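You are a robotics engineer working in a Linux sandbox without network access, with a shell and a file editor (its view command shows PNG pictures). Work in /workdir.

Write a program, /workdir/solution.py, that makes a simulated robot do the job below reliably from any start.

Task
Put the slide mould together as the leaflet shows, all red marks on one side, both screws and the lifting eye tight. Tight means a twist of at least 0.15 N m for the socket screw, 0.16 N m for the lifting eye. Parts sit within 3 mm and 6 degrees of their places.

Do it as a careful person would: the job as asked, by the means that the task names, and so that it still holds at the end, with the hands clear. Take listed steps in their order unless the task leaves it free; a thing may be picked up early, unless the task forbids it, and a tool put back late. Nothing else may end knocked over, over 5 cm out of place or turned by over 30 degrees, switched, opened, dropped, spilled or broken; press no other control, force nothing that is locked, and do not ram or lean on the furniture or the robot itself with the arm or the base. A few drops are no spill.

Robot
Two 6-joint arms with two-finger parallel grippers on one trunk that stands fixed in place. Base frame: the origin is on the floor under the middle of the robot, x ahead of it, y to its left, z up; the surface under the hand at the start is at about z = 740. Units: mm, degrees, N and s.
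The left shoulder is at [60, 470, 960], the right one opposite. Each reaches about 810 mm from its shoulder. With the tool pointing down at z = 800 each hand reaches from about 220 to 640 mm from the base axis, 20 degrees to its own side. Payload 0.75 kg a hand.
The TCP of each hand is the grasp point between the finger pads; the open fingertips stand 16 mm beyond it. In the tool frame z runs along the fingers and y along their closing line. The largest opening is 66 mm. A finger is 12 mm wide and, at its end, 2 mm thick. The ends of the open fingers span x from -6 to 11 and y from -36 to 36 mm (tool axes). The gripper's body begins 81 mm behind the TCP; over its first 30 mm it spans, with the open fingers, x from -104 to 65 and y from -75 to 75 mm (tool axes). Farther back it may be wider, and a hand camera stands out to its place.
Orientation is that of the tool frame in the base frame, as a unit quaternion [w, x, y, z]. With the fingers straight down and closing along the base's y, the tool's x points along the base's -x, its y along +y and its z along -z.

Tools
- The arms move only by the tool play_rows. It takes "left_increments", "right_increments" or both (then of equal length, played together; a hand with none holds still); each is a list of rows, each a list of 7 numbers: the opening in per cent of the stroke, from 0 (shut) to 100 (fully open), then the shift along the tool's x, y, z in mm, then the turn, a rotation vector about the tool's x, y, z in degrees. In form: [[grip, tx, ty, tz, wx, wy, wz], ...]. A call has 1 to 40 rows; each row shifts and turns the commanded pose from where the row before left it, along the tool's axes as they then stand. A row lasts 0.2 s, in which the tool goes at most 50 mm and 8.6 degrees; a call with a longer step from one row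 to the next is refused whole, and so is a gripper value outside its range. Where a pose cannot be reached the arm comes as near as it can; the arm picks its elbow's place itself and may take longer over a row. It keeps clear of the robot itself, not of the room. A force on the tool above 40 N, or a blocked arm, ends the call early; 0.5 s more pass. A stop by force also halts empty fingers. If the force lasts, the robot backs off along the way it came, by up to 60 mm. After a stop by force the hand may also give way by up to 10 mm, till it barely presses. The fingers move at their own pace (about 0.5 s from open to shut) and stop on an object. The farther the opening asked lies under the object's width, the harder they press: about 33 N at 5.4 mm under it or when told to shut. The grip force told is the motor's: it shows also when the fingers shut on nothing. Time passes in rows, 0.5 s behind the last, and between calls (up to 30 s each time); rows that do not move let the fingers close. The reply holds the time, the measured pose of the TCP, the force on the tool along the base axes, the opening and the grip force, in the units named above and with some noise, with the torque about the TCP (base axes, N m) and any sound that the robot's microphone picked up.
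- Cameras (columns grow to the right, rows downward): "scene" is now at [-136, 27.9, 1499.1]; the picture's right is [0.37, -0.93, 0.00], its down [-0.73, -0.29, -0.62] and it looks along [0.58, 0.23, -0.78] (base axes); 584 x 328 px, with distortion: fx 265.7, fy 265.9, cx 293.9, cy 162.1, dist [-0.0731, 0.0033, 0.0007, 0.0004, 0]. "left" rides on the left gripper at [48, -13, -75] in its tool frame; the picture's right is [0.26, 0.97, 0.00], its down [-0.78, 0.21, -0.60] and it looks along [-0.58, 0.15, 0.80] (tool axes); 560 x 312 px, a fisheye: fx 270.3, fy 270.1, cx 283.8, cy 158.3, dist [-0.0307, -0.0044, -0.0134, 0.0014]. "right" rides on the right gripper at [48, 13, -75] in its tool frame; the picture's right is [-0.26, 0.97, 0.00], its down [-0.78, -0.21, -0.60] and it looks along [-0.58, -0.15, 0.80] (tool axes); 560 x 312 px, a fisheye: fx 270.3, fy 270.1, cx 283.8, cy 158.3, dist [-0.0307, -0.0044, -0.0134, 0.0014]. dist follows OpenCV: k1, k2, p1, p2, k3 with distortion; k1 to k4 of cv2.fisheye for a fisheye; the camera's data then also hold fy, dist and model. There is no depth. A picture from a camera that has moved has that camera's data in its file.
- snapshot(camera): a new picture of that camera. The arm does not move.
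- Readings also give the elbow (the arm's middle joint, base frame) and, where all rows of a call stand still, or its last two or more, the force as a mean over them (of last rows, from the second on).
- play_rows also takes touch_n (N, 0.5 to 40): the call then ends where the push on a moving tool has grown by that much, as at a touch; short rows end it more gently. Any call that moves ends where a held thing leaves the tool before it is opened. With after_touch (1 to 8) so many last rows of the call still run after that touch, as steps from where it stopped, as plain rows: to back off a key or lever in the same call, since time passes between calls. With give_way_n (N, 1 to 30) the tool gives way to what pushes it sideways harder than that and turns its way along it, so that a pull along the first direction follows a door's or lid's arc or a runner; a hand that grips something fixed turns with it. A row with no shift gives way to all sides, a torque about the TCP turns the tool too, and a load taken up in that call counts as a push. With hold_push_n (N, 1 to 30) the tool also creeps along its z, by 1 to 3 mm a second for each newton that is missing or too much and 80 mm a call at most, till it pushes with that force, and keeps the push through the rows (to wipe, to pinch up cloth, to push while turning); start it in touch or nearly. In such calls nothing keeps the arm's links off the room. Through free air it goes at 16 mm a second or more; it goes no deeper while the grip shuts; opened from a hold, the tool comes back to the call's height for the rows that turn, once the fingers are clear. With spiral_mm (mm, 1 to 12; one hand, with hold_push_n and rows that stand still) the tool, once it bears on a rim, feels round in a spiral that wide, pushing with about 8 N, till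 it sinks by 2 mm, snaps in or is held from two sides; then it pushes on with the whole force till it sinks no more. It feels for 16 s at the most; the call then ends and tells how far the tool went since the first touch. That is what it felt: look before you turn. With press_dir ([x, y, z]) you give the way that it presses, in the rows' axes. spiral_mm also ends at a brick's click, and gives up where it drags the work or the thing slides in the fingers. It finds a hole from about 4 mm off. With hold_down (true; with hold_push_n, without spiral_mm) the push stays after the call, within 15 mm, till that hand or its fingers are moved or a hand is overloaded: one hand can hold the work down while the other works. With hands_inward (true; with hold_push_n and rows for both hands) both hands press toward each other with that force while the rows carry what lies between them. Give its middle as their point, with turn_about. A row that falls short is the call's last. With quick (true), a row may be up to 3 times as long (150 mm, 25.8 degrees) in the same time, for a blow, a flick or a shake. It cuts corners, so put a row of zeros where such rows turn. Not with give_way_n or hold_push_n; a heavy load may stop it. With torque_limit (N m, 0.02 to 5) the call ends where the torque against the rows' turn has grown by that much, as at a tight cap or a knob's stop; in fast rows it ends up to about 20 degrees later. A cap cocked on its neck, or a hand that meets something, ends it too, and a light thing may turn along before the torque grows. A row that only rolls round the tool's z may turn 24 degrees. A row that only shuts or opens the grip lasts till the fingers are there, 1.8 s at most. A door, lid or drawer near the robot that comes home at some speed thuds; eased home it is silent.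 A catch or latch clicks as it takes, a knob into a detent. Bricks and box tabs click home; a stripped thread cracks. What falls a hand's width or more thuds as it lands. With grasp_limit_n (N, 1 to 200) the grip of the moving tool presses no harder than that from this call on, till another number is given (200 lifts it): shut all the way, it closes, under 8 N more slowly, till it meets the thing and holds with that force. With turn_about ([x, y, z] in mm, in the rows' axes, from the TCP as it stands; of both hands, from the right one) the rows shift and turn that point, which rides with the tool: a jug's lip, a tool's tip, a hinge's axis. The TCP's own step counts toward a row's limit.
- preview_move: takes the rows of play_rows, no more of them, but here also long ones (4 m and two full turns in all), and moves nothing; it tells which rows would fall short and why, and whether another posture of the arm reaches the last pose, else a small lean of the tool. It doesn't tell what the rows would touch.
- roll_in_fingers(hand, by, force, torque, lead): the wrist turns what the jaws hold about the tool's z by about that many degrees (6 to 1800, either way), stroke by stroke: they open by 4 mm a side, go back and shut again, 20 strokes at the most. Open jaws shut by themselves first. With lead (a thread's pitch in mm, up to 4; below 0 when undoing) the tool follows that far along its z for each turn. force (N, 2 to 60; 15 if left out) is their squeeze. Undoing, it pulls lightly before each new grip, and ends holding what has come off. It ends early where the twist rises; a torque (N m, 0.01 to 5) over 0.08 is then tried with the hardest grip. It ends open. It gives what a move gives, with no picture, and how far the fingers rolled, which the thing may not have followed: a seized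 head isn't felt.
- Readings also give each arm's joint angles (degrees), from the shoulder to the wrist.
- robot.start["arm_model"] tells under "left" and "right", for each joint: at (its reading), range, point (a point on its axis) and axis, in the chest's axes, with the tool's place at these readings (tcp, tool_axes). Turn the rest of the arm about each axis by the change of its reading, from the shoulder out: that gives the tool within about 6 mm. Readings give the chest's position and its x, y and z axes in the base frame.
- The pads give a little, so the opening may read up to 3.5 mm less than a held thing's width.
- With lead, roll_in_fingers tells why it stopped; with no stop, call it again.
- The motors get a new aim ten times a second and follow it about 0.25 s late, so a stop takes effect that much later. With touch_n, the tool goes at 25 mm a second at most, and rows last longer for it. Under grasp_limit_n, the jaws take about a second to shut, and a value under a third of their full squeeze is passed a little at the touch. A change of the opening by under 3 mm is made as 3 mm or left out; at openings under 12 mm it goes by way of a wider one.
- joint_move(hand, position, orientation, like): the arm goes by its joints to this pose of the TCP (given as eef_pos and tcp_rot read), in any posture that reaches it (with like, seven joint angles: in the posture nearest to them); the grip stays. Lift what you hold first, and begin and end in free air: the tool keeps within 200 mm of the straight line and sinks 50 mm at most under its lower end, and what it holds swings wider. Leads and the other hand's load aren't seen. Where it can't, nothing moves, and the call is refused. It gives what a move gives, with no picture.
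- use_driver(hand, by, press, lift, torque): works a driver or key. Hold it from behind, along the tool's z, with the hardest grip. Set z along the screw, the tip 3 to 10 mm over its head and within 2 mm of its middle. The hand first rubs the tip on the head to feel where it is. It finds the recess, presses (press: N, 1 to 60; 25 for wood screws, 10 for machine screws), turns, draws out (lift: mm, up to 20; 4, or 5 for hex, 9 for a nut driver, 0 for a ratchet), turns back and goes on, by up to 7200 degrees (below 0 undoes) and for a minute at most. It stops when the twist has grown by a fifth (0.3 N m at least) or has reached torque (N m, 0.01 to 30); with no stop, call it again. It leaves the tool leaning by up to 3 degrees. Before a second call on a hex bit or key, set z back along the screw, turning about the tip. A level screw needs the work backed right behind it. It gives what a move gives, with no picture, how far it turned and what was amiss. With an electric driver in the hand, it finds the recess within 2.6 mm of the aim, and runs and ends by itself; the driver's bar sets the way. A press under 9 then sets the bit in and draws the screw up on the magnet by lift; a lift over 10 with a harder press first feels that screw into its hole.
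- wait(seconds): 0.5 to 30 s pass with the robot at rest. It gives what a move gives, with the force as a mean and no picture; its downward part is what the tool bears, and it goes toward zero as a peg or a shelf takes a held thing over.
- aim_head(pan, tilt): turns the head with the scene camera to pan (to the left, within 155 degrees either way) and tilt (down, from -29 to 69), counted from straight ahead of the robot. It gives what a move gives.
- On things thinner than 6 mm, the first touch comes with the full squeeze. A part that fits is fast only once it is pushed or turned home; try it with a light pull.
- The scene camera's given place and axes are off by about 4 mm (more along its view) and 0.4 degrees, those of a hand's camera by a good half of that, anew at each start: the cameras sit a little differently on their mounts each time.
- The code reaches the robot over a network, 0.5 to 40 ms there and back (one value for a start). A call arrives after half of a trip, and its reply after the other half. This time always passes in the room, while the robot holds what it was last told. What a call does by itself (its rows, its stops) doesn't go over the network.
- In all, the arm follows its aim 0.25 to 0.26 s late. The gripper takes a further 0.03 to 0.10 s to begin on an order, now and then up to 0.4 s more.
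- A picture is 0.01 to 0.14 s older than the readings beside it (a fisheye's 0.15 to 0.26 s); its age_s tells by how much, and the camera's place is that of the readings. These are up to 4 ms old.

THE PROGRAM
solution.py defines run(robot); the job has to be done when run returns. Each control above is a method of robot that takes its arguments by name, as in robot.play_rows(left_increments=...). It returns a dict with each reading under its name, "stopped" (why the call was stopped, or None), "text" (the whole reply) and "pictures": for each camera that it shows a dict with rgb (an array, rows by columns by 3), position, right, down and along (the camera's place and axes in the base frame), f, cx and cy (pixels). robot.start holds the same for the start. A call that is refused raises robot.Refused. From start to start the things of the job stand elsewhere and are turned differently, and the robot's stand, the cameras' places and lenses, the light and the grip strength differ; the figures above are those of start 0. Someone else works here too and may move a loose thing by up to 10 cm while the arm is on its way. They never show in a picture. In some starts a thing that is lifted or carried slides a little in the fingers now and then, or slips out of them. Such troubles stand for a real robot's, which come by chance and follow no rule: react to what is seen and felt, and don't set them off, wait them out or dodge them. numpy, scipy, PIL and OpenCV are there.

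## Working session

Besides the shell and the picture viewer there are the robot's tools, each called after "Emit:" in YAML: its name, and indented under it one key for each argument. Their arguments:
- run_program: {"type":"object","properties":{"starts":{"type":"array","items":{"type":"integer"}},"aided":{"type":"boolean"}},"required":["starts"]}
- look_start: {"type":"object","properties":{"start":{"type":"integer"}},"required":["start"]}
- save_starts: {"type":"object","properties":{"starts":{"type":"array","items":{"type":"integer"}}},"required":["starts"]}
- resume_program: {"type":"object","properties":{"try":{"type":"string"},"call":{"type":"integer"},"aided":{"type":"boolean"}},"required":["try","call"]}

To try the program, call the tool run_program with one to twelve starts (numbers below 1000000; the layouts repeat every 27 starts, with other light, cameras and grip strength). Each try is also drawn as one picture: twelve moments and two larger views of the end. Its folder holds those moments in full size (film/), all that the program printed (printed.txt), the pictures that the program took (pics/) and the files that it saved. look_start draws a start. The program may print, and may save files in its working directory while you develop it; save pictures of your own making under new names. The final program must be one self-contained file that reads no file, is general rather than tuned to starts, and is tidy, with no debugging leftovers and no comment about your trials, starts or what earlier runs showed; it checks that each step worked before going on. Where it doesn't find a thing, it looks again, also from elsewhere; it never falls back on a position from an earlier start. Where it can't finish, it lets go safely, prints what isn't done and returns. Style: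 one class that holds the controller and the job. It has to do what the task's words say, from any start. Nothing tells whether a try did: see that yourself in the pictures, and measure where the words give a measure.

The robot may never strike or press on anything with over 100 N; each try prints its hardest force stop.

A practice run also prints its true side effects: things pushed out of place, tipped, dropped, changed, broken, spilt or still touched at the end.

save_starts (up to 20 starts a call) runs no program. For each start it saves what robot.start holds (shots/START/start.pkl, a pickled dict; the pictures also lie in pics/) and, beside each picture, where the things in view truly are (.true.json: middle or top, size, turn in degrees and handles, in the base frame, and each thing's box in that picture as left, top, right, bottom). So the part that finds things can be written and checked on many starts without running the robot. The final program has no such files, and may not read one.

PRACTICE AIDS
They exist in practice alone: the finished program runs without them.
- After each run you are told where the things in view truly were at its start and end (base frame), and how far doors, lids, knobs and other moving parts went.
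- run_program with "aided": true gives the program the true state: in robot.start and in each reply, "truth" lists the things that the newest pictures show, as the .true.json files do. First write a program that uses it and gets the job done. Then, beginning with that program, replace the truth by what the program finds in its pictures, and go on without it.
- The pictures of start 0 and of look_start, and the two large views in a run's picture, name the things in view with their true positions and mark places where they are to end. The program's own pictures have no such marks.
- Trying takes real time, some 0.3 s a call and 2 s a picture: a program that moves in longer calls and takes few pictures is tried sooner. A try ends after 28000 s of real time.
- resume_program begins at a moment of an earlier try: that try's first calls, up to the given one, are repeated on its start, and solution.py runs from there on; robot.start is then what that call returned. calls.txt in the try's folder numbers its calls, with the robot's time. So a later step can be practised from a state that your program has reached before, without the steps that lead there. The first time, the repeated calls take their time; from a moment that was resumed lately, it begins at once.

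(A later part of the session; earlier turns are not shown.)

```bash
cd /workdir; head -c 29900 src/e_plan.py
```

```text
# ---------------------------------------------------------------- parts and how to hold them

PAD = 3.5
TIPS = np.array([(-1.4, 0, 16), (8.7, 0, 16)])
HOVER = 72.0
HOP_COST = 7.0
HAND_CORNERS = np.array([(x, side * y, z) for side in (1, -1) for x, y, z in (
    (16, 75, -81), (-16, 75, -81), (61, 18, -85), (56, 0, -72), (38, 45, -81), (-45, 45, -95), (-104, 25, -99),
    (-104, 25, -122))])
WRIST = np.vstack([lifted(circle(0, 0, 52, 8), z) for z in (-135, -160)])


def finger_points(opening):
    """Points on the outside of both fingers, in the tool frame."""
    blade = [(x, opening / 2 + y, 16 - up) for up in (0, 3, 7, 13, 22, 36, 58)
             for x in np.linspace(-1.4 - 0.35 * up, 8.7 + 0.19 * up, 3 + up // 12) for y in (0, 1 + 0.42 * up)]
    knuckle = [(x, opening / 2 + 25, z) for x, z in ((28, -50), (0, -60), (-33, -70))]
    return np.vstack([np.array(blade + knuckle) * (1, side, 1) for side in (1, -1)])


def body_points():
    """Points on the gripper's body, camera and wrist, in the tool frame."""
    rail = [(x, y, z) for x in (-18, 18) for y in np.linspace(-76, 76, 9) for z in (-80, -110)]
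    tail = [(x, y, np.interp(x, (-105, -45, -18), (-97, -93, -80))) for x in np.linspace(-105, -30, 5) for y in (-27, 0, 27)]
    camera = [(x, y, z) for x, z in ((42, -72), (58, -71), (66, -88), (75, -130)) for y in (-30, 0, 30)]
    return np.vstack([HAND_CORNERS, rail, tail, camera] + [lifted(circle(0, 0, 50, 8), z) for z in (-160, -220)])


def new_grasp(point, azimuth, lean, width, floor=None, play=14, cost=0.0, depth=4.0, resting=False, firm=False):
    """A pose of the tool in a part's frame: the pads meet at point, or with their tips at the height floor.

    The tool leans about its closing line. play is how much wider than the part the jaws open.
    resting: the tips stand on what the part lies on. firm: a thread can be started with it.
    held is the tool's pose once the part hangs in the fingers."""
    axes = turn(Z * azimuth) @ turn(-Y * lean) @ DOWN
    pose = frame(np.array(point, float) - axes @ (PAD, 0, 16 - depth), axes)
    if floor is not None:
        pose = raised(pose, floor - carry(pose, TIPS)[:, 2].min())
    opening = min(STROKE, width + play)
    return Record(pose=pose, held=pose, width=width, opening=opening, cost=cost, resting=resting, firm=firm, rough=False,
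                  short=max(0, -(floor or 0)), middle=np.array([PAD, 0, 16 - depth]),
                  fingers=np.vstack([finger_points(opening), finger_points(width)[::3]]),
                  snug=finger_points(width + 4))


def upright_grasps(point, width, floor, scale, most, azimuths=(0,), cost=0.0, leans=None, **options):
    """Grasps from above with leans up to most; the risk of a lean grows with its square over scale."""
    return [new_grasp((*point, 0), azimuth, lean, width, floor, cost=cost + (lean / scale) ** 2, **options)
            for azimuth in azimuths for lean in leans or range(-most, most + 1, 6)]


def lying_grasps(height, width, azimuths=(0,), leans=(50, 56, 62, 76, 90, 110, 124, 130), cost=30.0, sides=(1, -1), **options):
    """Grasps across a part that lies on its side."""
    return [new_grasp((0, 0, height), azimuth, lean * side, width, cost=cost, **options)
            for azimuth in azimuths for lean in leans for side in sides]


def rough(grasps):
    """The same grasps, marked as too unsure to put a part into its seat with."""
    return [Record(**{**vars(grasp), 'rough': True}) for grasp in grasps]


def off_centre(grasps, aside, cost):
    """The same grasps with the jaws set aside along their closing line, so that they draw the part to them as they shut."""
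    return [Record(**{**vars(grasp), 'pose': grasp.pose @ frame(aside * Y), 'cost': grasp.cost + cost}) for grasp in grasps]


def wall_grasps(side, x=3.5):
    """Grasps on a long wall of the cavity plate, whose weight will wedge it askew between the fingers.

    The best are set askew from the start; the others keep the hand farther in over the plate."""
    wall = frame((x, (43.45 + 0.07 * x) * side, 13))
    askew = shifted(wall, 1.5 * side * Y) @ frame(axes=turn(Z * 6 * side) @ turn(-X * 7 * side)) @ inverse(wall)
    droop = wall @ frame(axes=turn(-X * 2 * side)) @ inverse(wall)
    grasps = []
    for grasp, wide in zip(*(upright_grasps(wall[:2, 3], 35 - 0.14 * x, 1, 5, 18, (0, 180), play=play) for play in (14, 32))):
        pose = askew @ grasp.pose
        grasp.pose = raised(pose, 0.6 - carry(pose, grasp.fingers)[:, 2].min())
        grasp.held = wide.held = droop @ grasp.pose
        grasp.cost += 2 * (pose[0, 0] < 0)
        grasps += [grasp] + off_centre([wide], -12 * side * np.sign(pose[1, 1]), 6 + 2 * (pose[0, 0] < 0))
    return grasps


def on_side(height, angle, middle):
    """The pose on the table of a part that lies on its side."""
    return frame((0, 0, height), turn(X * angle)) @ frame((0, 0, -middle))


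def make_kinds():
    """Each kind of part: its colour, mass, grasps, and the ways in which it can rest on the table or perch on an edge."""
    kinds = {}

    def add(name, colour, grasps=(), rests=(np.eye(4),), round_=False, mass=0.0):
        shape = SHAPES[name]
        points = np.vstack([solid.points for solid in shape.solids])
        kinds[name] = Record(name=name, shape=shape, colour=colour, grasps=grasps, rests=rests, round=round_,
                             mass=mass, marks=[marks_of(shape, colour, rest) for rest in rests],
                             points=points, middle=(points.min(0) + points.max(0)) / 2, large=np.ptp(points[:, 0]) > 100,
                             rim=np.vstack([points, shape.edges[::4, :3]]), crown=Z * points[:, 2].max(),
                             perches=(), decks=(), sure=0.5, plain=0.3)

    both, upright = (0, 180), np.eye(4)
    add('base', 'grey')
    add('rack', 'any')
    across = upright_grasps((-5, 0), 52, 1.2, 7, 30, both)
    add('insert', 'light', across + off_centre(across, 4.5, 6) + off_centre(across, -4.5, 6)
        + upright_grasps((-65.4, 0), 17.3, 1.5, 14, 30, (90, 270), 12, play=10), mass=0.15)
    add('core', 'yellow', upright_grasps((0, 0), 42, 3, 9, 24, both, play=17)
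        + rough(upright_grasps((0, 0), 42, 1.5, 9, 0, both, leans=(-48, -42, -36, -30, 30, 36, 42, 48), play=17))
        + upright_grasps((0, 0), 42, 1.5, 9, 0, both, 40, (-36, -30, 30, 36), play=17), mass=0.68)
    add('top plate', 'light', upright_grasps((3, 0), 56, 13.5, 8, 24, both), mass=1.08)
    add('cavity plate', 'light', wall_grasps(1) + wall_grasps(-1), mass=1.39)
    add('pin', 'any', upright_grasps((0, 0), 12, 40, 9, 42) + rough(lying_grasps(36, 12, depth=2)),
        (upright, on_side(6, 90, 30)), True)
    add('screw', 'dark', upright_grasps((0, 0), 13, 45.5, 8, 30, firm=True) + lying_grasps(49, 13, depth=2),
        (upright, on_side(5.4, 86.8, 25)), True)
    add('washer', 'grey', upright_grasps((0, 0), 16, -2.5, 8, 30) + upright_grasps((0, 0), 16, 0, 2.5, 24, cost=2, resting=True),
        round_=True)
    for name, colour, width in (('size plug', 'yellow', 18), ('date plug', 'red', 14)):
        add(name, colour, upright_grasps((0, 0), width, 6.2, 7, 24, cost=1) + upright_grasps((0, 0), width, 2, 9, 30)
            + rough(lying_grasps(7, width, depth=2)), (upright, on_side(width / 2, 90, 5)), True)
    add('bush', 'dark', upright_grasps((0, 0), 24, 14, 10, 60) + rough(lying_grasps(19, 24)),
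        (upright, on_side(12, 90, 15), on_side(12.75, 180, 12.75)), True)
    fallen = on_side(8, 101, 26)
    add('eye', 'grey', upright_grasps((0, 0), 20, 11, 8, 24, both, play=10, resting=True, firm=True)
        + upright_grasps((0, 0), 7.6, 37, 12, 30, both, 9, play=22, firm=True)
        + lying_grasps(33, 36, (270,), range(51, 152, 10), 0, (1,), depth=5)
        + lying_grasps(33, 36, (90,), range(51, 152, 10), 0, (-1,), depth=5), (fallen,))
    further = rough(upright_grasps((0, 0.6), 50, 1.5, 14, 0, both, 8, (-55, -48, -36, 0, 36, 48, 55), play=16))
    for angle in range(-15, 200, 15):
        tube = carry(fallen, (13.2 * np.cos(np.radians(angle)), 0, 33 + 13.2 * np.sin(np.radians(angle))))
        further += upright_grasps(tube[:2], 9.4, max(0.5, tube[2] - 5), 10, 0, (90 - angle, 270 - angle), 3,
                                  (-24, -12, 0, 12, 24, 34, 41, 45, 49), play=14, resting=tube[2] < 6)
    for grasp in further:
        grasp.pose = grasp.held = inverse(fallen) @ grasp.pose
    kinds['eye'].grasps += further

    for kind in kinds.values():
        kind.slack = (2, 1, 2, 4, 5, 2) if kind.large else (2, 1, 2, 1, 3, 0)
    kinds['eye'].slack, kinds['washer'].slack = (2, 1, 0.7, 4, 2, 3), (2, 1, 0.3, 0.5, 1, 0)
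    for name, decks in (('rack', [22]), ('insert', [9]), ('base', [25]), ('cavity plate', [26]), ('top plate', [12, 30])):
        kinds[name].decks = decks
    for name in ('base', 'cavity plate', 'top plate'):
        height = kinds[name].decks[0]
        kinds[name].marks[0].append(('red', 0.3, lifted(np.linspace((-76, -54), (-44, -54), 8), height)))
    kinds['base'].marks[0].append(('light', -0.3, kinds['base'].marks[0][0][2][:20]))
    kinds['cavity plate'].marks[0].append(('grey', -0.4, lifted(np.linspace((-50, 0), (50, 0), 10), 20)))
    kinds['cavity plate'].crown = np.array([0, 44, 26])
    kinds['core'].crown[0] = DOME[0]
    kinds['core'].plain = 0.15
    kinds['eye'].sure, kinds['base'].sure = 0.4, 0.42
    ring, hole, rim = (carry(fallen, np.insert(circle(0, 33, radius, 16), 1, 0, 1)) for radius in (14, 5, 24))
    stem = carry(fallen, [(0, 0, 2), (0, 0, 5), (0, 0, 8), (-7, 0, 13), (7, 0, 13)])
    beside = np.vstack([rim[:11], rim[14:], carry(fallen, [(-11, 0, 2), (11, 0, 2), (0, 0, -6)])])
    kinds['eye'].marks = [[('grey', 0.65, ring), ('grey', 0.35, stem), ('grey', -0.2, hole), ('grey', -0.4, beside),
                           ('grey', -0.6, lifted(circle(0, 0, 37), 4))]]
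    kinds['eye'].perches = (on_side(5.3, 79, 33),)
    kinds['eye'].marks.append([('grey', weight, carry(kinds['eye'].perches[0] @ inverse(fallen), points))
                               for weight, points in ((0.8, stem), (-0.8, beside[-3:]))])
    kinds['washer'].marks[0][0] = ('grey', 1.0, lifted(circle(0, 0, 6.1), 1.6))
    kinds['washer'].marks[0].append(('grey', -0.3, lifted(circle(0, 0, 1.5, 5), 0)))
    kinds['rack'].marks = [[('dark', 0.2, np.array([(25, 0, 22), (75, 0, 22)]))]]
    return kinds


def new_seat(x, y, z, entry, short=0.0, spins=False, tight=False, thread=0.0):
    """A part's place on the base. It first meets the rim entry above that place, and is let go short above it.

    spins: it may face any way. tight: the jaws have little room. thread: how far it is screwed in from there."""
    return Record(place=frame((x, y, z)), entry=entry, short=short, spins=spins, tight=tight, thread=thread)


KINDS = make_kinds()
BODY_POINTS = body_points()
RACKED = ([('pin', (x, 50, 4)) for x in (-75, -25, 25, 75)] + [('screw', (x, 0, 4)) for x in (-75, -25)]
          + [('washer', (x, -52, 30)) for x in (-75, -25)] + [('size plug', (25, -50, 22)), ('date plug', (75, -50, 22))])
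STEPS = ([('insert', new_seat(0, 0, 25, 8)), ('size plug', new_seat(-49, 0, 25, 9, 4, True)),
          ('date plug', new_seat(18, 0, 25, 9, 4, True))]
         + [('pin', new_seat(x, y, 5, 20, 0, True)) for x, y in PIN_HOLES]
         + [('cavity plate', new_seat(0, 0, 25, 43, 6)), ('core', new_seat(0, 0, 42, 6.5, tight=True)),
            ('top plate', new_seat(0, 0, 51, 17)), ('eye', new_seat(*EYE_HOLE, 57.5, 5.5, 0, True, thread=5.5)),
            ('bush', new_seat(*BUSH_HOLE, 52, 11, 0, True))]
         + [('washer', new_seat(x, y, 63, 0, 0.7, True)) for x, y in SCREW_HOLES]
         + [('screw', new_seat(x, y, 24, 40.6, 0, True, thread=4.4)) for x, y in SCREW_HOLES])
EYE_STAND = new_seat(*BUSH_HOLE, 52, 11, 0, True)
# The jaws open to opening between strokes, and shut to about width, or to narrowest on flats. A thread runs freely for
# the share loose of its turns. It is tight once it has so many times (proofs) pushed the jaws apart by forced.
TURNING = {'screw': Record(opening=19, width=12, narrowest=10.2, fall=2.0, loose=1.0, forced=0.85, proofs=2),
           'eye': Record(opening=48, width=7.6, narrowest=6.4, fall=4.5, loose=0.75, forced=2.0, proofs=1)}

# ---------------------------------------------------------------- room

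CELL = 2.0
MAP_X, MAP_Y = np.arange(0, 900, CELL), np.arange(-700, 850, CELL)
SWEEP = [np.array([x, y, TABLE]) for x in (290, 520) for y in (-250, -50, 150, 350)]


def disc(diameter):
    cells = 2 * int(round(diameter / CELL / 2)) + 1
    return cv2.getStructuringElement(cv2.MORPH_ELLIPSE, (cells, cells))


def cells_of(points):
    return (np.clip(np.round((points[..., 0] - MAP_X[0]) / CELL), 0, len(MAP_X) - 1).astype(int),
            np.clip(np.round((points[..., 1] - MAP_Y[0]) / CELL), 0, len(MAP_Y) - 1).astype(int))


def outline_of(points):
    return cv2.convexHull(np.c_[cells_of(points)[::-1]].astype(np.int32))


def table_map(view, known):
    """What the scene picture shows besides the table and known bodies: wide areas, and all that needs a wide berth."""
    strange = sample(view, view.colours['any'] * uncovered(view, known), grid(MAP_X, MAP_Y, TABLE + 4)) > 0.5
    strange = strange.astype(np.uint8)
    for body in known:
        cv2.fillConvexPoly(strange, outline_of(carry(body.pose, body.kind.points)), 0)
    wide = cv2.morphologyEx(cv2.morphologyEx(strange, cv2.MORPH_CLOSE, disc(8)), cv2.MORPH_OPEN, disc(56))
    front = cv2.dilate(wide * (MAP_X < 270)[:, None], disc(8)) > 0
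    strange[front & ~np.roll(front, -16, 0)] = 0
    return wide > 0, strange > 0


def back_wall(wide):
    """Heights over the table of the leaflets, which lean back from where the bare table ends."""
    bare = ~wide & (MAP_X > TRUNK_FRONT)[:, None]
    behind = wide & (MAP_X > 530)[:, None] & (np.cumsum(bare, 0) * CELL > 60)
    behind = cv2.morphologyEx(np.maximum.accumulate(behind, 0).astype(np.uint8), cv2.MORPH_OPEN, np.ones((1, 61)))
    return np.minimum(270, np.cumsum(behind, 0) * CELL * 1.7 + 10 * behind)


def heights_of(bodies, wall):
    """A height map of the leaflets and some bodies."""
    tops = (TABLE + wall).astype(np.float32)
    for body in bodies:
        for solid in body.shape.solids:
            points = carry(body.pose, solid.points)
            layer = np.zeros_like(tops)
            cv2.fillConvexPoly(layer, outline_of(points), points[:, 2].max())
            np.maximum(tops, layer, out=tops)
    return tops


def new_room(bodies, wall, clutter):
    """Height maps of all that stands about, grown a little (near), more (wide) and much (far).

    free tells how far each place is from anything, known or not."""
    tops = heights_of(bodies, wall)
    taken = (tops > TABLE + 0.5) | (cv2.dilate(clutter.astype(np.uint8), np.ones((31, 31))) > 0)
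    return Record(near=cv2.dilate(tops, disc(4)), wide=cv2.dilate(tops, disc(12)), far=cv2.dilate(tops, np.ones((21, 21))),
                  free=cv2.distanceTransform((~taken).astype(np.uint8), cv2.DIST_L2, 3).clip(0, 500) * CELL)


def headroom(tops, poses, points):
    """For each pose, how high the lowest of the points is over a height map."""
    there = spread_over(poses, points)
    return (there[..., 2] - tops[cells_of(there)]).min(-1)


def trunk_gap(arm, poses, points):
    """For each pose of the tool, how far the hand and the points keep from the trunk, truly and as the robot reckons."""
    gaps = np.full(len(poses), 50.0)
    near = (poses[:, 0, 3] < TRUNK_FRONT + 220) & (poses[:, 2, 3] < TRUNK_TOP + 100)
    if near.any():
        there = spread_over(np.array([poses[near], as_read(arm, poses[near])]), np.vstack([points, HAND_CORNERS, WRIST]))
        true, read = np.maximum(there[..., 0] - TRUNK_FRONT, there[..., 2] - TRUNK_TOP).min(-1)
        gaps[near] = np.minimum(true + 4, read)
    return gaps


def clearance(arm, room, poses, points):
    """For each pose of the tool, how far the hand and the points keep from all that stands about."""
    return np.minimum(headroom(room.wide, poses, np.vstack([points, BODY_POINTS])), trunk_gap(arm, poses, points) + 4)


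def posture_costs(arm, tools):
    """How awkward each pose of the tool is for an arm; infinite where it is out of reach."""
    joints, spare = solve(arm, tools)
    cost = (4 * ramp(spare, 30, 6) + 20 * ramp(spare, 6, -2) + 3 * ramp(joints[..., 4], 35, 15) + 3 * ramp(np.abs(joints[..., 3]), 70, 160)
            + np.abs(joints[..., 5]) / 180 + 3 * ramp(np.abs(joints[..., 5]), 145, 165))
    good = (spare > 0) & (joints[..., 4] > 15) & (joints[..., 4] < 119) & (np.abs(joints[..., [3, 5]]) < 165).all(-1)
    return np.where(good, cost, np.inf)


def tool_costs(arm, room, tools, fingers, rise, tight=False):
    """The risk of having the tool at each of many poses, from which it must be able to rise."""
    costs = np.where(tools[:, 2, 2] < -0.4, posture_costs(arm, tools), np.inf)
    reached = np.flatnonzero(np.isfinite(costs))
    tools = tools[reached]
    sunk = -headroom(room.near, tools, fingers) - (6 if tight else 0)
    gap, trunk = headroom(room.wide, tools, BODY_POINTS), trunk_gap(arm, tools, fingers[::2])
    bad = (spread_over(tools, fingers)[..., 2].min(-1) < TABLE - 0.6) | (sunk > 4.5) | (gap < -3)
    bad |= (solve(arm, raised_all(tools, rise))[1] < 3) | (trunk < 0)
    extra = (4 * np.clip(sunk - 0.6, 0, None) + 2 * (headroom(room.wide, tools, fingers) < -0.6)
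             + 3 * np.clip(5 - gap, 0, None) + 2 * (headroom(room.far, tools, BODY_POINTS) < 10)
             + 3 * ramp(trunk, 16, 6) + 10 * ramp(trunk, 6, 0))
    costs[reached] += np.where(bad, np.inf, extra)
    return costs


def grasp_costs(arm, room, poses, grasp, seat, putting):
    """The risk of taking or putting a part with a grasp at each of many poses, on the table or in a seat."""
    if putting and seat and (grasp.rough or seat.thread and not grasp.firm):
        return np.full(len(poses), np.inf)
    tools = poses @ (grasp.held if putting else grasp.pose)
    tools[:, 2, 3] += max(seat.short if seat else 0, grasp.short) if putting else 0
    tight = bool(seat and seat.tight)
    costs = tool_costs(arm, room, tools, grasp.snug if tight else grasp.fingers, lift_from(seat), tight)
    return costs + 6 * ramp(solve(arm, tools)[1], 25, 6) if putting and seat else costs


def lift_from(seat):
    """How far a part is lifted straight up from its seat, or from the table."""
    return max(45, seat.entry + 25 if seat else 0)


def spins_of(pose, step=15):
    return np.array([pose @ flat(0, 0, 0, angle) for angle in range(0, 360, step)])


def new_station(poses, seat=None, cost=0.0):
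    """A place for a part, with all the poses that are as good as each other there."""
    return Record(poses=np.array(poses), seat=seat, cost=cost)


def table_stations(kind, room, rests, remotenesses, spacing=30):
    """Free places on the table where a part can be put down on its way: the best by each measure of remoteness."""
    places = grid(np.arange(240, 560, spacing / 2), np.arange(-400, 640, spacing / 2), TABLE).reshape(-1, 3)
    free = room.free[cells_of(places)]
    narrow = np.ptp(kind.points[:, 1]) / 2
    places, free = places[free > narrow + 7], free[free > narrow + 7]
    chosen, left = [], np.ones(len(places), bool)
    for remoteness in remotenesses:
        most = len(chosen) + 12600 / spacing ** 2
        for index in np.argsort(remoteness(places) - 1.5 * np.minimum(free, narrow + 40)):
            if len(chosen) < most and left[index]:
                chosen.append(places[index])
                left &= np.linalg.norm(places - places[index], axis=1) > spacing - 2
    stations = []
    for rest in rests:
        spinning = kind.round and abs(rest[2, 2]) > 0.9
        for place in chosen:
            for yaw in [0] if spinning else range(0, 360, 15):
                pose = flat(*place, yaw) @ rest
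                gap = room.free[cells_of(carry(pose, kind.rim))].min()
                if gap > 6:
                    poses = spins_of(pose, 15 if spinning else 90) if kind.round else [pose]
                    stations.append(new_station(poses, cost=4 * ramp(gap, 35, 6)))
    return stations


def distance_from(*points, least=0):
    """A measure of remoteness: how far places are from the farthest of some points, or least if that is more."""
    return lambda places: np.max([np.linalg.norm(places[:, :2] - point[:2], axis=1) for point in points], 0).clip(least)


def stations_for(kind, pose, arms, room, spacing):
    """Where a part may be put down: between the arms, or a plate near where it lies; the core by the left arm, too."""
    left, right = (arm.root[:3, 3] for arm in arms)
    if kind.name.endswith('plate'):
        return table_stations(kind, room, kind.rests, [distance_from(pose[:3, 3])], spacing)
    further = [distance_from(left, right + 140 * Y), distance_from(left, least=380)] if kind.name == 'core' else []
    rests = kind.rests[:1 if pose[2, 2] > 0.9 else 2]
    return table_stations(kind, room, rests, [distance_from(left, right, least=450), *further], spacing)


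def load_of(kind, hold):
    return Record(place=carry(hold, kind.middle), mass=kind.mass)


def slides_of(room, rim):
    """The shifts over the table for which a part with this rim has room."""
    shifts = np.array([[turn(Z * angle) @ X * length for length in range(10, 160, 10)] for angle in range(0, 360, 15)])
    gaps = room.free[cells_of(shifts[:, :, None] + rim)].min(-1)
    return shifts[np.minimum.accumulate(gaps, 1) >= min(6, room.free[cells_of(rim)].min())]


def best_slide(arm, room, tool):
    """The shift over the table that best eases the lifting of the part which the tool has just gripped."""
    shifts = np.vstack([0 * Z, slides_of(room, carry(tool @ arm.hold, arm.part.kind.rim))])
    tools = np.array([shifted(tool, shift) for shift in shifts])
    costs = np.maximum(strain(arm, tools, arm.load), LIFTABLE - 0.7) + np.linalg.norm(shifts, axis=1) / 500
    costs[1:] += tool_costs(arm, room, tools[1:], arm.grasp.snug, 45) / 30
    return shifts[costs.argmin()]


def slide_relief(kind, room, station, arm):
    """About how much strain (N m) sliding a part from a station can take off an arm's shoulder."""
    pose = station.poses[0]
    inward = unit((arm.root - pose)[:3, 3] * (1, 1, 0))
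    return 0 if station.seat else 0.02 * np.max(slides_of(room, carry(pose, kind.rim)) @ inward, initial=0)


def best_routes(kind, arms, room, stations):
    """For each arm and grasp that can take a part at the first station, the first hop on its least risky way to the last."""
    options = [(arm, number, grasp) for arm in arms for number, grasp in enumerate(kind.grasps)]
    costs = np.full((len(stations), len(options)), np.inf)
    choice = np.zeros(costs.shape, int)
    groups = {}
    for index, station in enumerate(stations):
        groups.setdefault((index > 0, id(station.seat), len(station.poses)), []).append(index)
    for members in groups.values():
        poses = np.concatenate([stations[index].poses for index in members])
        for column, (arm, _, grasp) in enumerate(options):
            table = grasp_costs(arm, room, poses, grasp, stations[members[0]].seat, members[0] > 0)
            table = table.reshape(len(members), -1)
            costs[members, column], choice[members, column] = table.min(1), table.argmin(1)
    fee = np.array([HOP_COST + grasp.cost for _, _, grasp in options])
    leaving = costs.copy()
    leaving[1:, [grasp.short > 0 for _, _, grasp in options]] = np.inf
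    relief = {arm.name: slide_relief(kind, room, stations[0], arm) for arm in arms}
    for column, (arm, _, grasp) in enumerate(options if kind.mass > 0.5 else []):
        tools = np.array([station.poses[index] for station, index in zip(stations, choice[:, column])]) @ grasp.held
        torques = strain(arm, tools, load_of(kind, inverse(grasp.held)))
        torques[0] -= relief[arm.name]
        leaving[:, column] += 5 * ramp(torques, LIFTABLE - 1, LIFTABLE) + 50 * ramp(torques, LIFTABLE, LIFTABLE + 2)
    remaining = np.full(len(stations), np.inf)
    for _ in range(5):
        remaining[0], remaining[-1] = np.inf, 0
        arrivals = costs + (remaining + [station.cost for station in stations])[:, None]
        totals = leaving + fee + arrivals.min(0)
        remaining = totals.min(1)
    return [Record(arm=arm, number=number, grasp=grasp, cost=totals[0, column], seat=stations[end].seat,
                   start=stations[0].poses[choice[0, column]], end=stations[end].poses[choice[end, column]])
            for column, ((arm, number, grasp), end) in enumerate(zip(options, arrivals.argmin(0)))
            if np.isfinite(totals[0, column])]


# ---------------------------------------------------------------- ways through the air


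def bulk(arm):
    """Points, in the tool frame, on the fingers and on what they hold."""
    held = [carry(arm.hold, arm.part.kind.points[::1 + len(arm.part.kind.points) // 200])] if arm.part else []
    return np.vstack([finger_points(arm.opening_read if arm.part else arm.opening)[::2]] + held)


def way_to(arm, room, start, end):
    """Joint angles for a way from one pose of the tool to another: up, across and down again."""
    points = bulk(arm)
    far = np.linalg.norm((start - end)[:2, 3]) > 130
    heavy = bool(arm.load and arm.load.mass > 0.5)
    wanted = 35 if arm.part and arm.part.kind.large else 14
    best = None
    for level in (80, 110, 140, 180, 230) if far else (0, 40, 80, 110, 140, 180):
        ends = [within_reach(arm, raised(pose, max(0, TABLE + level - carry(pose, points)[:, 2].min())), 8)
                if carry(pose, points)[:, 2].min() < TABLE + level - 3 else pose for pose in (start, end)]
        joints, spare = solve(arm, np.array(ends), 5)
        if spare.min() < 0:
            continue
        change = joints[1] - joints[0]
        count = int(np.abs(change * (1, 1, 1, 0.7, 0.7, 0.6)).max() / (2.2 if heavy else 3.6)) + 2
        share = (0.5 - 0.5 * np.cos(np.linspace(0, np.pi, count + 1)))[1:, None]
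        for lead in (0, 1, -1):
            across = joints[0] + change * (share + lead * share * (1 - share) * (1, -1, -1, 0, -1, 0))
            gaps = clearance(arm, room, np.array(ends + [pose_at(arm, angles) for angles in across]), points)
            gap = min(gaps[2:].min() - min(wanted, gaps[:2].min() - 4), 0) - 0.01 * max(0, wanted - gaps[:2].min()) * far
            if best is None or gap > best[0]:
                best = gap, ends, across
        if best[0] == 0:
            break
    if best is None:
        raise RuntimeError(f'the {arm.name} arm cannot reach there')
    _, ends, across = best
    up = [joint_path(arm, straight(arm, start, ends[0], 18))] if ends[0] is not start else []
    down = [joint_path(arm, straight(arm, ends[1], end, 18))] if ends[1] is not end else []
    return np.vstack(up + [across] + down)


def longest_run(costs, most):
    """First and last index of the cheapest stretch of finite costs, at most so long; longer is much better."""
    best = (np.inf, 0, 0)
    for first in range(len(costs)):
        for last in range(first + 3, min(len(costs), first + most + 1)):
            stretch = costs[first:last + 1]
            best = min(best, (stretch.max() / 2 + stretch.mean() + 90 / (last - first), first, last))
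    return best


def strokes_at(arm, room, foot, eye):
    """Poses of the tool, ten degrees apart and clockwise, for a stroke on a screw or the eye that starts at foot.

    They are at the height for its last turns; fall is how much higher they are for its first.
    On a screw the closing line stays level. The eye's round bar lets the tool roll about a leaning axis."""
    radial = heading(foot - arm.root[:3, 3])
    turning, best = TURNING['eye' if eye else 'screw'], None
    for lean in range(0, 37, 6) if eye else range(-36, 37, 6):
        if eye:
            leaning = turn(Z * radial) @ turn(-Y * lean) @ DOWN
            turns = [leaning @ turn(Z * roll) for roll in range(-180, 181, 10)]
            poses = np.array([frame(foot + 41.5 * Z - axes @ (2.5, 0, 6), axes) for axes in turns])
        else:
            hold = new_grasp((0, 0, 47.1), 0, lean, 13, depth=1.5).pose
            poses = np.array([flat(*foot, radial - angle) @ hold for angle in range(-180, 181, 10)])
        cost, first, last = longest_run(tool_costs(arm, room, poses, finger_points(turning.opening), 20), 19 if eye else 15)
        if eye and last - first < 19:
            continue
        if np.isfinite(cost) and (best is None or cost + (lean / 9) ** 2 < best.cost):
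            best = Record(arm=arm, cost=cost + (lean / 9) ** 2, poses=poses[first:last + 1], lean=lean, **vars(turning))
    return best


def first_stroke(arm, room, start, foot):
    """Joint angles that turn a firmly held part clockwise about its own upright axis, as far as there is room."""
    poses = np.array([flat(*foot, -angle) @ frame(-foot) @ start for angle in range(0, 181, 10)])
    joints, spare = solve(arm, poses)
    good = (spare > 4) & (headroom(room.near, poses, BODY_POINTS) > 2) & (np.abs(joints[:, 5] - joints[0, 5]) < 200)
    good &= np.abs(joints[:, 5] - arm.zeros[5]) < 167
    return joints[:max(1, np.argmin(np.r_[good, False]))]


def way_back(arm, start, poses):
    """Joint angles that take the open fingers back along a stroke, to its first pose."""
    joints = joint_path(arm, poses)
    here = joint_path(arm, [start])[0]
    nearest = np.abs(joints[:, 5] - here[5]).argmin()
    count = int(np.abs(joints[nearest] - here).max() / 8) + 1
    middle = carry(poses[nearest], (PAD, 0, 12))
    lead_in = [pose_at(arm, here + (joints[nearest] - here) * (index + 1) / count) for index in range(count)]
    lead_in = [shifted(pose, middle - carry(pose, (PAD, 0, 12))) for pose in lead_in[:-1]]
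    return np.vstack(([joint_path(arm, lead_in)] if lead_in else []) + [joints[nearest::-1]])


def sweep_of(arm, start, end):
    """By how many
```

```bash
cd /workdir; tail -c +29850 src/e_plan.py; cat dev/x_cav3.py; cat dev/g_debug.py
```

```text
def sweep_of(arm, start, end):
    """By how many degrees the tool has turned clockwise, seen from above, between two sets of joint angles."""
    headings = [heading(pose_at(arm, start + (end - start) * share)[:3, 1]) for share in np.linspace(0, 1, 6)]
    return -sum((b - a + 180) % 360 - 180 for a, b in zip(headings, headings[1:]))

def variant(side,x,az,yaw,roll,lean,low=0.6):
    wall = frame((x, (43.45 + 0.07 * x) * side, 13))
    askew = shifted(wall, 1.5 * side * Y) @ frame(axes=turn(Z * yaw * side) @ turn(-X * roll * side)) @ inverse(wall)
    grasp=new_grasp((*wall[:2,3],0),az,lean*(1 if az==0 else -1),35-0.14*x,1,play=16,depth=13)
    pose=askew@grasp.pose
    grasp.pose=grasp.held=raised(pose,low-carry(pose,grasp.fingers)[:,2].min())
    return grasp
_seize=MouldJob.seize;DBG.real=False
def seize(s,part,route,pose):
    if DBG.real: return _seize(s,part,route,pose)
    arm,grasp=route.arm,route.grasp
    s.come_down(arm,part,grasp,pose@grasp.pose);err=(inverse(pose)@s.tool(arm)-grasp.pose)[:3,3]
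    arm.opening=0;s.play(arm,still=6,grasp_limit_n=22);w=s.grip(arm,0)
    foot=s.tool(arm);arm.load=load_of(part.kind,inverse(grasp.pose))
    def T():
        t=[t for t in s.now['truth'] if t['name']=='cavity plate'];return '%d/%d'%(t[0]['tilt'],t[0]['foot_top_z'][0]-740) if t else '-1/-1'
    s.glide(arm,joint_path(arm,[raised(foot,h) for h in(1,2,4,6,8,11,14,17,20,23,26,29,31,33,34,35)]),free=False)
    o0=s.reading(arm,'opening');row=['err %.1f %.1f %.1f w %.1f | %.0f:%.1f:%s'%(*err,w,s.reading(arm,'gripper_force'),o0,T())]
    for F in(19,17,15,13,10):
        if s.reading(arm,'opening')<20 or s.reading(arm,'opening')>w+3: break
        s.play(arm,still=7,grasp_limit_n=F);row.append('%.0f:%.1f:%s'%(s.reading(arm,'gripper_force'),s.reading(arm,'opening'),T()))
    s.log('XRES',DBG.var,*row)
    arm.load=None
    if s.reading(arm,'opening')>20: s.line(arm,raised(foot,3),5,free=False)
    arm.opening=56;s.play(arm,still=4,grasp_limit_n=200);s.rise(arm,50)
MouldJob.seize=seize
def get_ready(s):
    s.call('aim_head',pan=5,tilt=55);s.survey();s.calibrate_arms();s.survey();s.ready=True
    part=s.thing('cavity plate');arm=s.arms[0];home=part.pose;n=0
    while n<42 and len(DBG.calls)<1000:
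        az=int(RNG.choice([0,180]));yaw,roll,lean,x=RNG.uniform([-1,3,-22,-5],[10,11,22,5]).round(1)
        try:
            if part.pose is None: s.find(part)
            st=step_between(home,part.pose);DBG.real=np.linalg.norm(st[:2])>22 or abs(st[5])>8
            if DBG.real: az,yaw,roll,lean,x=0,6,7,0,-1
            G=[variant(side,x,az,yaw,roll,lean) for side in(1,-1)]
            room=s.room(part);c=[grasp_costs(arm,room,part.pose[None],g,None,False)[0]+5*max(0,strain(arm,part.pose@g.held,load_of(part.kind,inverse(g.held)))-11.5) for g in G]
            k=int(np.argmin(c));DBG.var='%d %d %g %g %g %g'%(az,1-2*k,yaw,roll,lean,x)
            if not min(c)<25: n+=0.1;continue
            for _ in range(2):
                P=part.pose
                if s.take(part,Record(arm=arm,number=k,grasp=G[k],start=P,end=P,seat=None)): break
            if arm.part: s.set_down(arm,home)
            n+=not DBG.real
        except RuntimeError as e:
            s.log('TROUBLE',e);s.recover()
    raise KeyboardInterrupt
MouldJob.get_ready=get_ready
import pickle,os,time,traceback
np.set_printoptions(precision=2,suppress=True,linewidth=200)
NAMES={'mould base':'base','tread insert':'insert','last core':'core','parts rack':'rack','guide pin':'pin','socket screw':'screw','sprue bush':'bush','lifting eye':'eye'}
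DBG=Record(out=None,calls=[],truth={},T={},n=0,lags=[],views=[],summary=[],trouble=0)
class Skip(KeyboardInterrupt): pass
def wrap(a): return (a+180)%360-180
def _log(s,*a):
    if DBG.out is None: DBG.out=open('out.txt','w');os.makedirs('dbg',exist_ok=True)
    print('%d'%len(DBG.calls),*[('%.2f'%x if isinstance(x,(float,np.floating)) else np.array(x) if isinstance(x,list) and x and isinstance(x[0],float) else x) for x in a],file=DBG.out,flush=True)
    if a[0]=='TROUBLE':
        DBG.summary.append('%d:%s'%(len(DBG.calls),str(a[1])[:60]));DBG.trouble+=1
        pickle.dump(dict(things=[(t.name,t.pose,t.on and t.on.name,t.place) for t in s.things],wall=s.wall,clutter=s.clutter,offside=s.offside,arms=[(a.root,a.zeros) for a in s.arms]),open('dbg/state%d.pkl'%len(DBG.calls),'wb')) if 'no way' in str(a[1]) or 'no room' in str(a[1]) else 0
        if DBG.trouble>MAXTROUBLE or sum('nowhere' in x for x in DBG.summary[-2:])==2: raise Skip
def _record(s,tool,o,r):
    DBG.calls.append((tool,o,{k:v for k,v in r.items() if k not in('pictures','text')}))
    if r.get('truth'):
        DBG.T={}
        for t in r['truth']: DBG.T.setdefault(NAMES.get(t['name'],t['name']),[]).append(t)
        DBG.truth.update(DBG.T)
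    ex=[l for l in r['text'].split('\n') if not l.startswith(('left_','right_','time_s','chest','head pan','taken','stops so far')) and 'allow a turn' not in l]
    if ex: s.log('  !',' | '.join(ex).replace('; the commanded pose is now the measured one',''))
def _truth(name,p):
    L=DBG.T.get(name,[])
    if not L: return 'T?'
    t=min(L,key=lambda t:np.linalg.norm(np.array(t['centre'])-p));return t
def _cmp(thing,pose):
    c=middle_of(thing,pose) if thing.name!='eye' else carry(pose,(0,0,26));t=_truth(thing.name,c)
    if t=='T?': return t
    return 'dT %s yaw %d tilt %d foot %d(%d)'%((c-t['centre'])[:2].round(1),0 if thing.kind.round else wrap(yaw_of(pose)-t['yaw']),t['tilt'],t['foot_top_z'][0]-740,pose[2,3]-740)
def _draw(v,bodies,name,others=(),tinted=False):
    s=2;im=cv2.resize((255*(np.asarray(v.data['rgb'])/255.)**.8).astype(np.uint8),None,fx=s,fy=s,interpolation=cv2.INTER_CUBIC)
    for b in bodies:
        e=visible(v,b,list(bodies)+list(others))
        if not len(e): continue
        _,px,n=trace(v,b.pose,e);o,st=match(v.tint_slopes if tinted else v.slopes,px,n,e[:,6],.8)
        for p,oo,ss in zip(px,o,st): cv2.circle(im,tuple(np.round(((p+.5)*s-.5)*16).astype(int)),14,(0,255,0) if abs(oo)<1 and ss>.15 else (255,0,255),-1,cv2.LINE_AA,4)
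    im=im[::-1,::-1] if v.fisheye else im
    cv2.imwrite('dbg/%04d_%s.jpg'%(len(DBG.calls),name.replace(' ','')),im[...,::-1],[cv2.IMWRITE_JPEG_QUALITY,88])
def _note_fit(s,what,v,thing,f):
    s.log(' ',what,thing.name,f.score,f.seen if len(f.seen)<3 else sum(f.seen),step_between(thing.pose,f.pose) if thing.pose is not None else '',_cmp(thing,f.pose))
    _draw(v,[new_body(thing.shape,f.pose)]+[new_body(r.shape,f.pose@r.place) for r in s.riders(thing)],what+'_'+thing.name,s.near(f.pose[:3,3],thing),thing.name=='eye' and f.pose[2,3]<770)
def _note_guesses(s,v,thing,G):
    s.log('  guesses',thing.name,'hand' if v.fisheye else 'scene',' '.join('(%d,%d %d e%d c%d)'%(*middle_of(thing,g.pose)[:2],yaw_of(g.pose),g.score*100,g.colour*100) for g in G[:5]),_cmp(thing,G[0].pose) if G else '')
    if G: _draw(v,[new_body(thing.shape,g.pose) for g in G[:1]],'guess_'+thing.name,(),thing.name=='eye')
def _note_hold(s,v,arm,b):
    P=s.tool(arm)@b.pose;pv=frame(arm.grasp.middle);s.log('  hold',arm.part.name,b.score,b.seen,step_between(pv,b.pose@inverse(arm.hold)@pv),'tilt %.1f'%angle_between(P[:3,2],Z),_cmp(arm.part,P))
    _draw(v,[new_body(arm.part.shape,b.pose)],'hold_'+arm.part.name)
def _note_view(s,arm,v):
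    DBG.views.append(dict(call=len(DBG.calls),arm=arm.name,data={k:x for k,x in v.data.items() if k!='rgb'},tool=s.tool(arm),mount=arm.mount.copy(),opening=arm.opening_read,part=arm.part and arm.part.name,hold=arm.hold,joints=s.joints(arm),
        things=[(t.name,t.pose,t.on and t.on.name,t.place) for t in s.things],T=DBG.T))
def _note_lag(s,arm,q,run,free):
    if free: DBG.lags.append((arm.name,q,run,s.joints(arm)-arm.aim,s.joints(arm)-q,arm.load and (arm.load.place,arm.load.mass)))
def _note_route(s,part,r):
    G=r.start@r.grasp.pose;H=r.end@r.grasp.pose
    s.log('ROUTE t=%d'%s.now['time_s'],part.name,r.arm.name,'grasp',r.number,'cost %.1f'%r.cost,'lean %d->%d'%(angle_between(G[:3,2],-Z),angle_between(H[:3,2],-Z)),r.start[:3,3].round(),'->',r.end[:3,3].round(),'seat' if r.seat else 'table')
def _note_calibration(s):
    for a in s.arms: s.log('zeros',a.name,a.zeros,step_between(a.told.root,a.root))
def _note_world(s):
    for t in s.things[:8]:
        DBG.T=DBG.truth;s.log('world',t.name,None if t.pose is None else (t.pose[:2,3].round(),_cmp(t,t.pose)))
def _rel(s,part):
    c=middle_of(part) if part.name!='eye' else carry(part.pose,(0,0,26));t=_truth(part.name,c);B=DBG.truth.get('base')
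    if t=='T?' or not B: return None
    B=flat(*B[0]['centre'][:2],TABLE,B[0]['yaw']);return carry(inverse(B),t['centre'])[:2]-carry(inverse(s.base.pose),c)[:2],t['foot_top_z'][0]-part.pose[2,3],t['tilt']
def _note_done(s,part,h):
    r=_rel(s,part);s.log('DONE' if part.done else 'NOTHOME',part.name,h,_cmp(part,part.pose),r and r[0])
    if part.done and r and (np.linalg.norm(r[0])>3.5 or r[2]>3 or abs(r[1])>2.5): DBG.summary.append('%d:BAD %s %s'%(len(DBG.calls),part.name,r))
    if not part.done: DBG.summary.append('%d:NOTHOME %s'%(len(DBG.calls),part.name))
    if part.name==STOPAFTER and all(t.done for t in s.things if t.name==part.name): raise KeyboardInterrupt
DBG.feel=[]
def _note_feel(s,arm): DBG.feel.append('%.1f/%d'%(s.reading(arm,'opening'),-100*(np.array(s.reading(arm,'torque'))@s.told_pose(arm)[:3,2])))
def _note_stroke(s,arm,part,turned,angle,width,stop,poses,twist,error,shift,sag):
    s.log('  stroke %d +%d of %d'%(turned,angle,10*len(poses)-10),'w',width,'stop' if stop else '','forced',twist,'err',error,'shift',shift,'sag',sag,' '.join(DBG.feel));DBG.feel.clear()
    if STROKELOOK: s.call('snapshot',camera=arm.name);t=_truth(part.name,s.tool(arm)[:3,3]);s.log('     ',t if t=='T?' else (t['centre'],t['yaw'],t['tilt'],t['foot_top_z']))
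for _k,_v in list(globals().items()):
    if _k in('_log','_record') or _k.startswith('_note_'): setattr(MouldJob,_k[1:],_v)
MAXTROUBLE,STOPAFTER,STROKELOOK,DROP,DROPONLY=6,None,False,0,None
_call,_glide,_assemble=MouldJob.call,MouldJob.glide,MouldJob.assemble;RNG=np.random.default_rng();DBG.free=False;DBG.dropped=0
MAXCALLS=2600
def call(s,tool,**o):
    if len(DBG.calls)>MAXCALLS: DBG.summary.append('MAXCALLS');raise SystemExit
    arm=tool=='play_rows' and next(a for a in s.arms if a.name+'_increments' in o)
    if arm and DROP and DBG.free and arm.part and DBG.dropped<1 and (not DROPONLY or arm.part.name in DROPONLY):
        key=arm.name+'_increments';rows=o[key]
        for k,r in enumerate(rows):
            if RNG.random()<np.linalg.norm(r[1:4])/DROP*{'pin':.5,'cavity plate':2,'top plate':2}.get(arm.part.name,1):
                rows=[[100*min(66,arm.grasp.width+10)/66 if i>=k else r[0],*r[1:]] for i,r in enumerate(rows[:k+2])]
                reply=_call(s,tool,**{**o,key:rows});DBG.dropped+=1;s.log('INJECTED',arm.part.name,(s.tool(arm)@arm.hold)[:3,3].round())
                return dict(reply,stopped='it left the tool')
    return _call(s,tool,**o)
def glide(s,arm,path,free=True,**o):
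    DBG.free=free
    try: return _glide(s,arm,path,free,**o)
    finally: DBG.free=False
def assemble(s,name,seat):
    DBG.trouble=DBG.dropped=0
    try: _assemble(s,name,seat)
    except (Skip,RuntimeError):
        DBG.summary.append('SKIP '+name);s.log('SKIP',name)
        if KINDS[name].large or not DROP: raise KeyboardInterrupt
        L=[t for t in s.things if t.name==name and not t.done];max(L,key=lambda t:(t.last is not None)+len(t.tried)).done=True
        for a in s.arms:
            if a.part: s.lay_down(a)
        s.recover()
MouldJob.call,MouldJob.glide,MouldJob.assemble=call,glide,assemble
def run(robot):
    s=MouldJob(robot);t=time.process_time()
    try: s.run()
    except (KeyboardInterrupt,SystemExit): pass
    except Exception: s.log(traceback.format_exc());print('CRASH',traceback.format_exc()[-300:])
    finally:
        print('t=%d cpu=%d done=%d'%(s.now['time_s'],time.process_time()-t,sum(t.done for t in s.things)),'; '.join(DBG.summary).replace('the ','').replace(' slipped out of fingers','!').replace(' is nowhere to be seen',' LOST')[:600])
        pickle.dump(dict(calls=DBG.calls,views=DBG.views,lags=DBG.lags),open('log.pkl','wb'))
```

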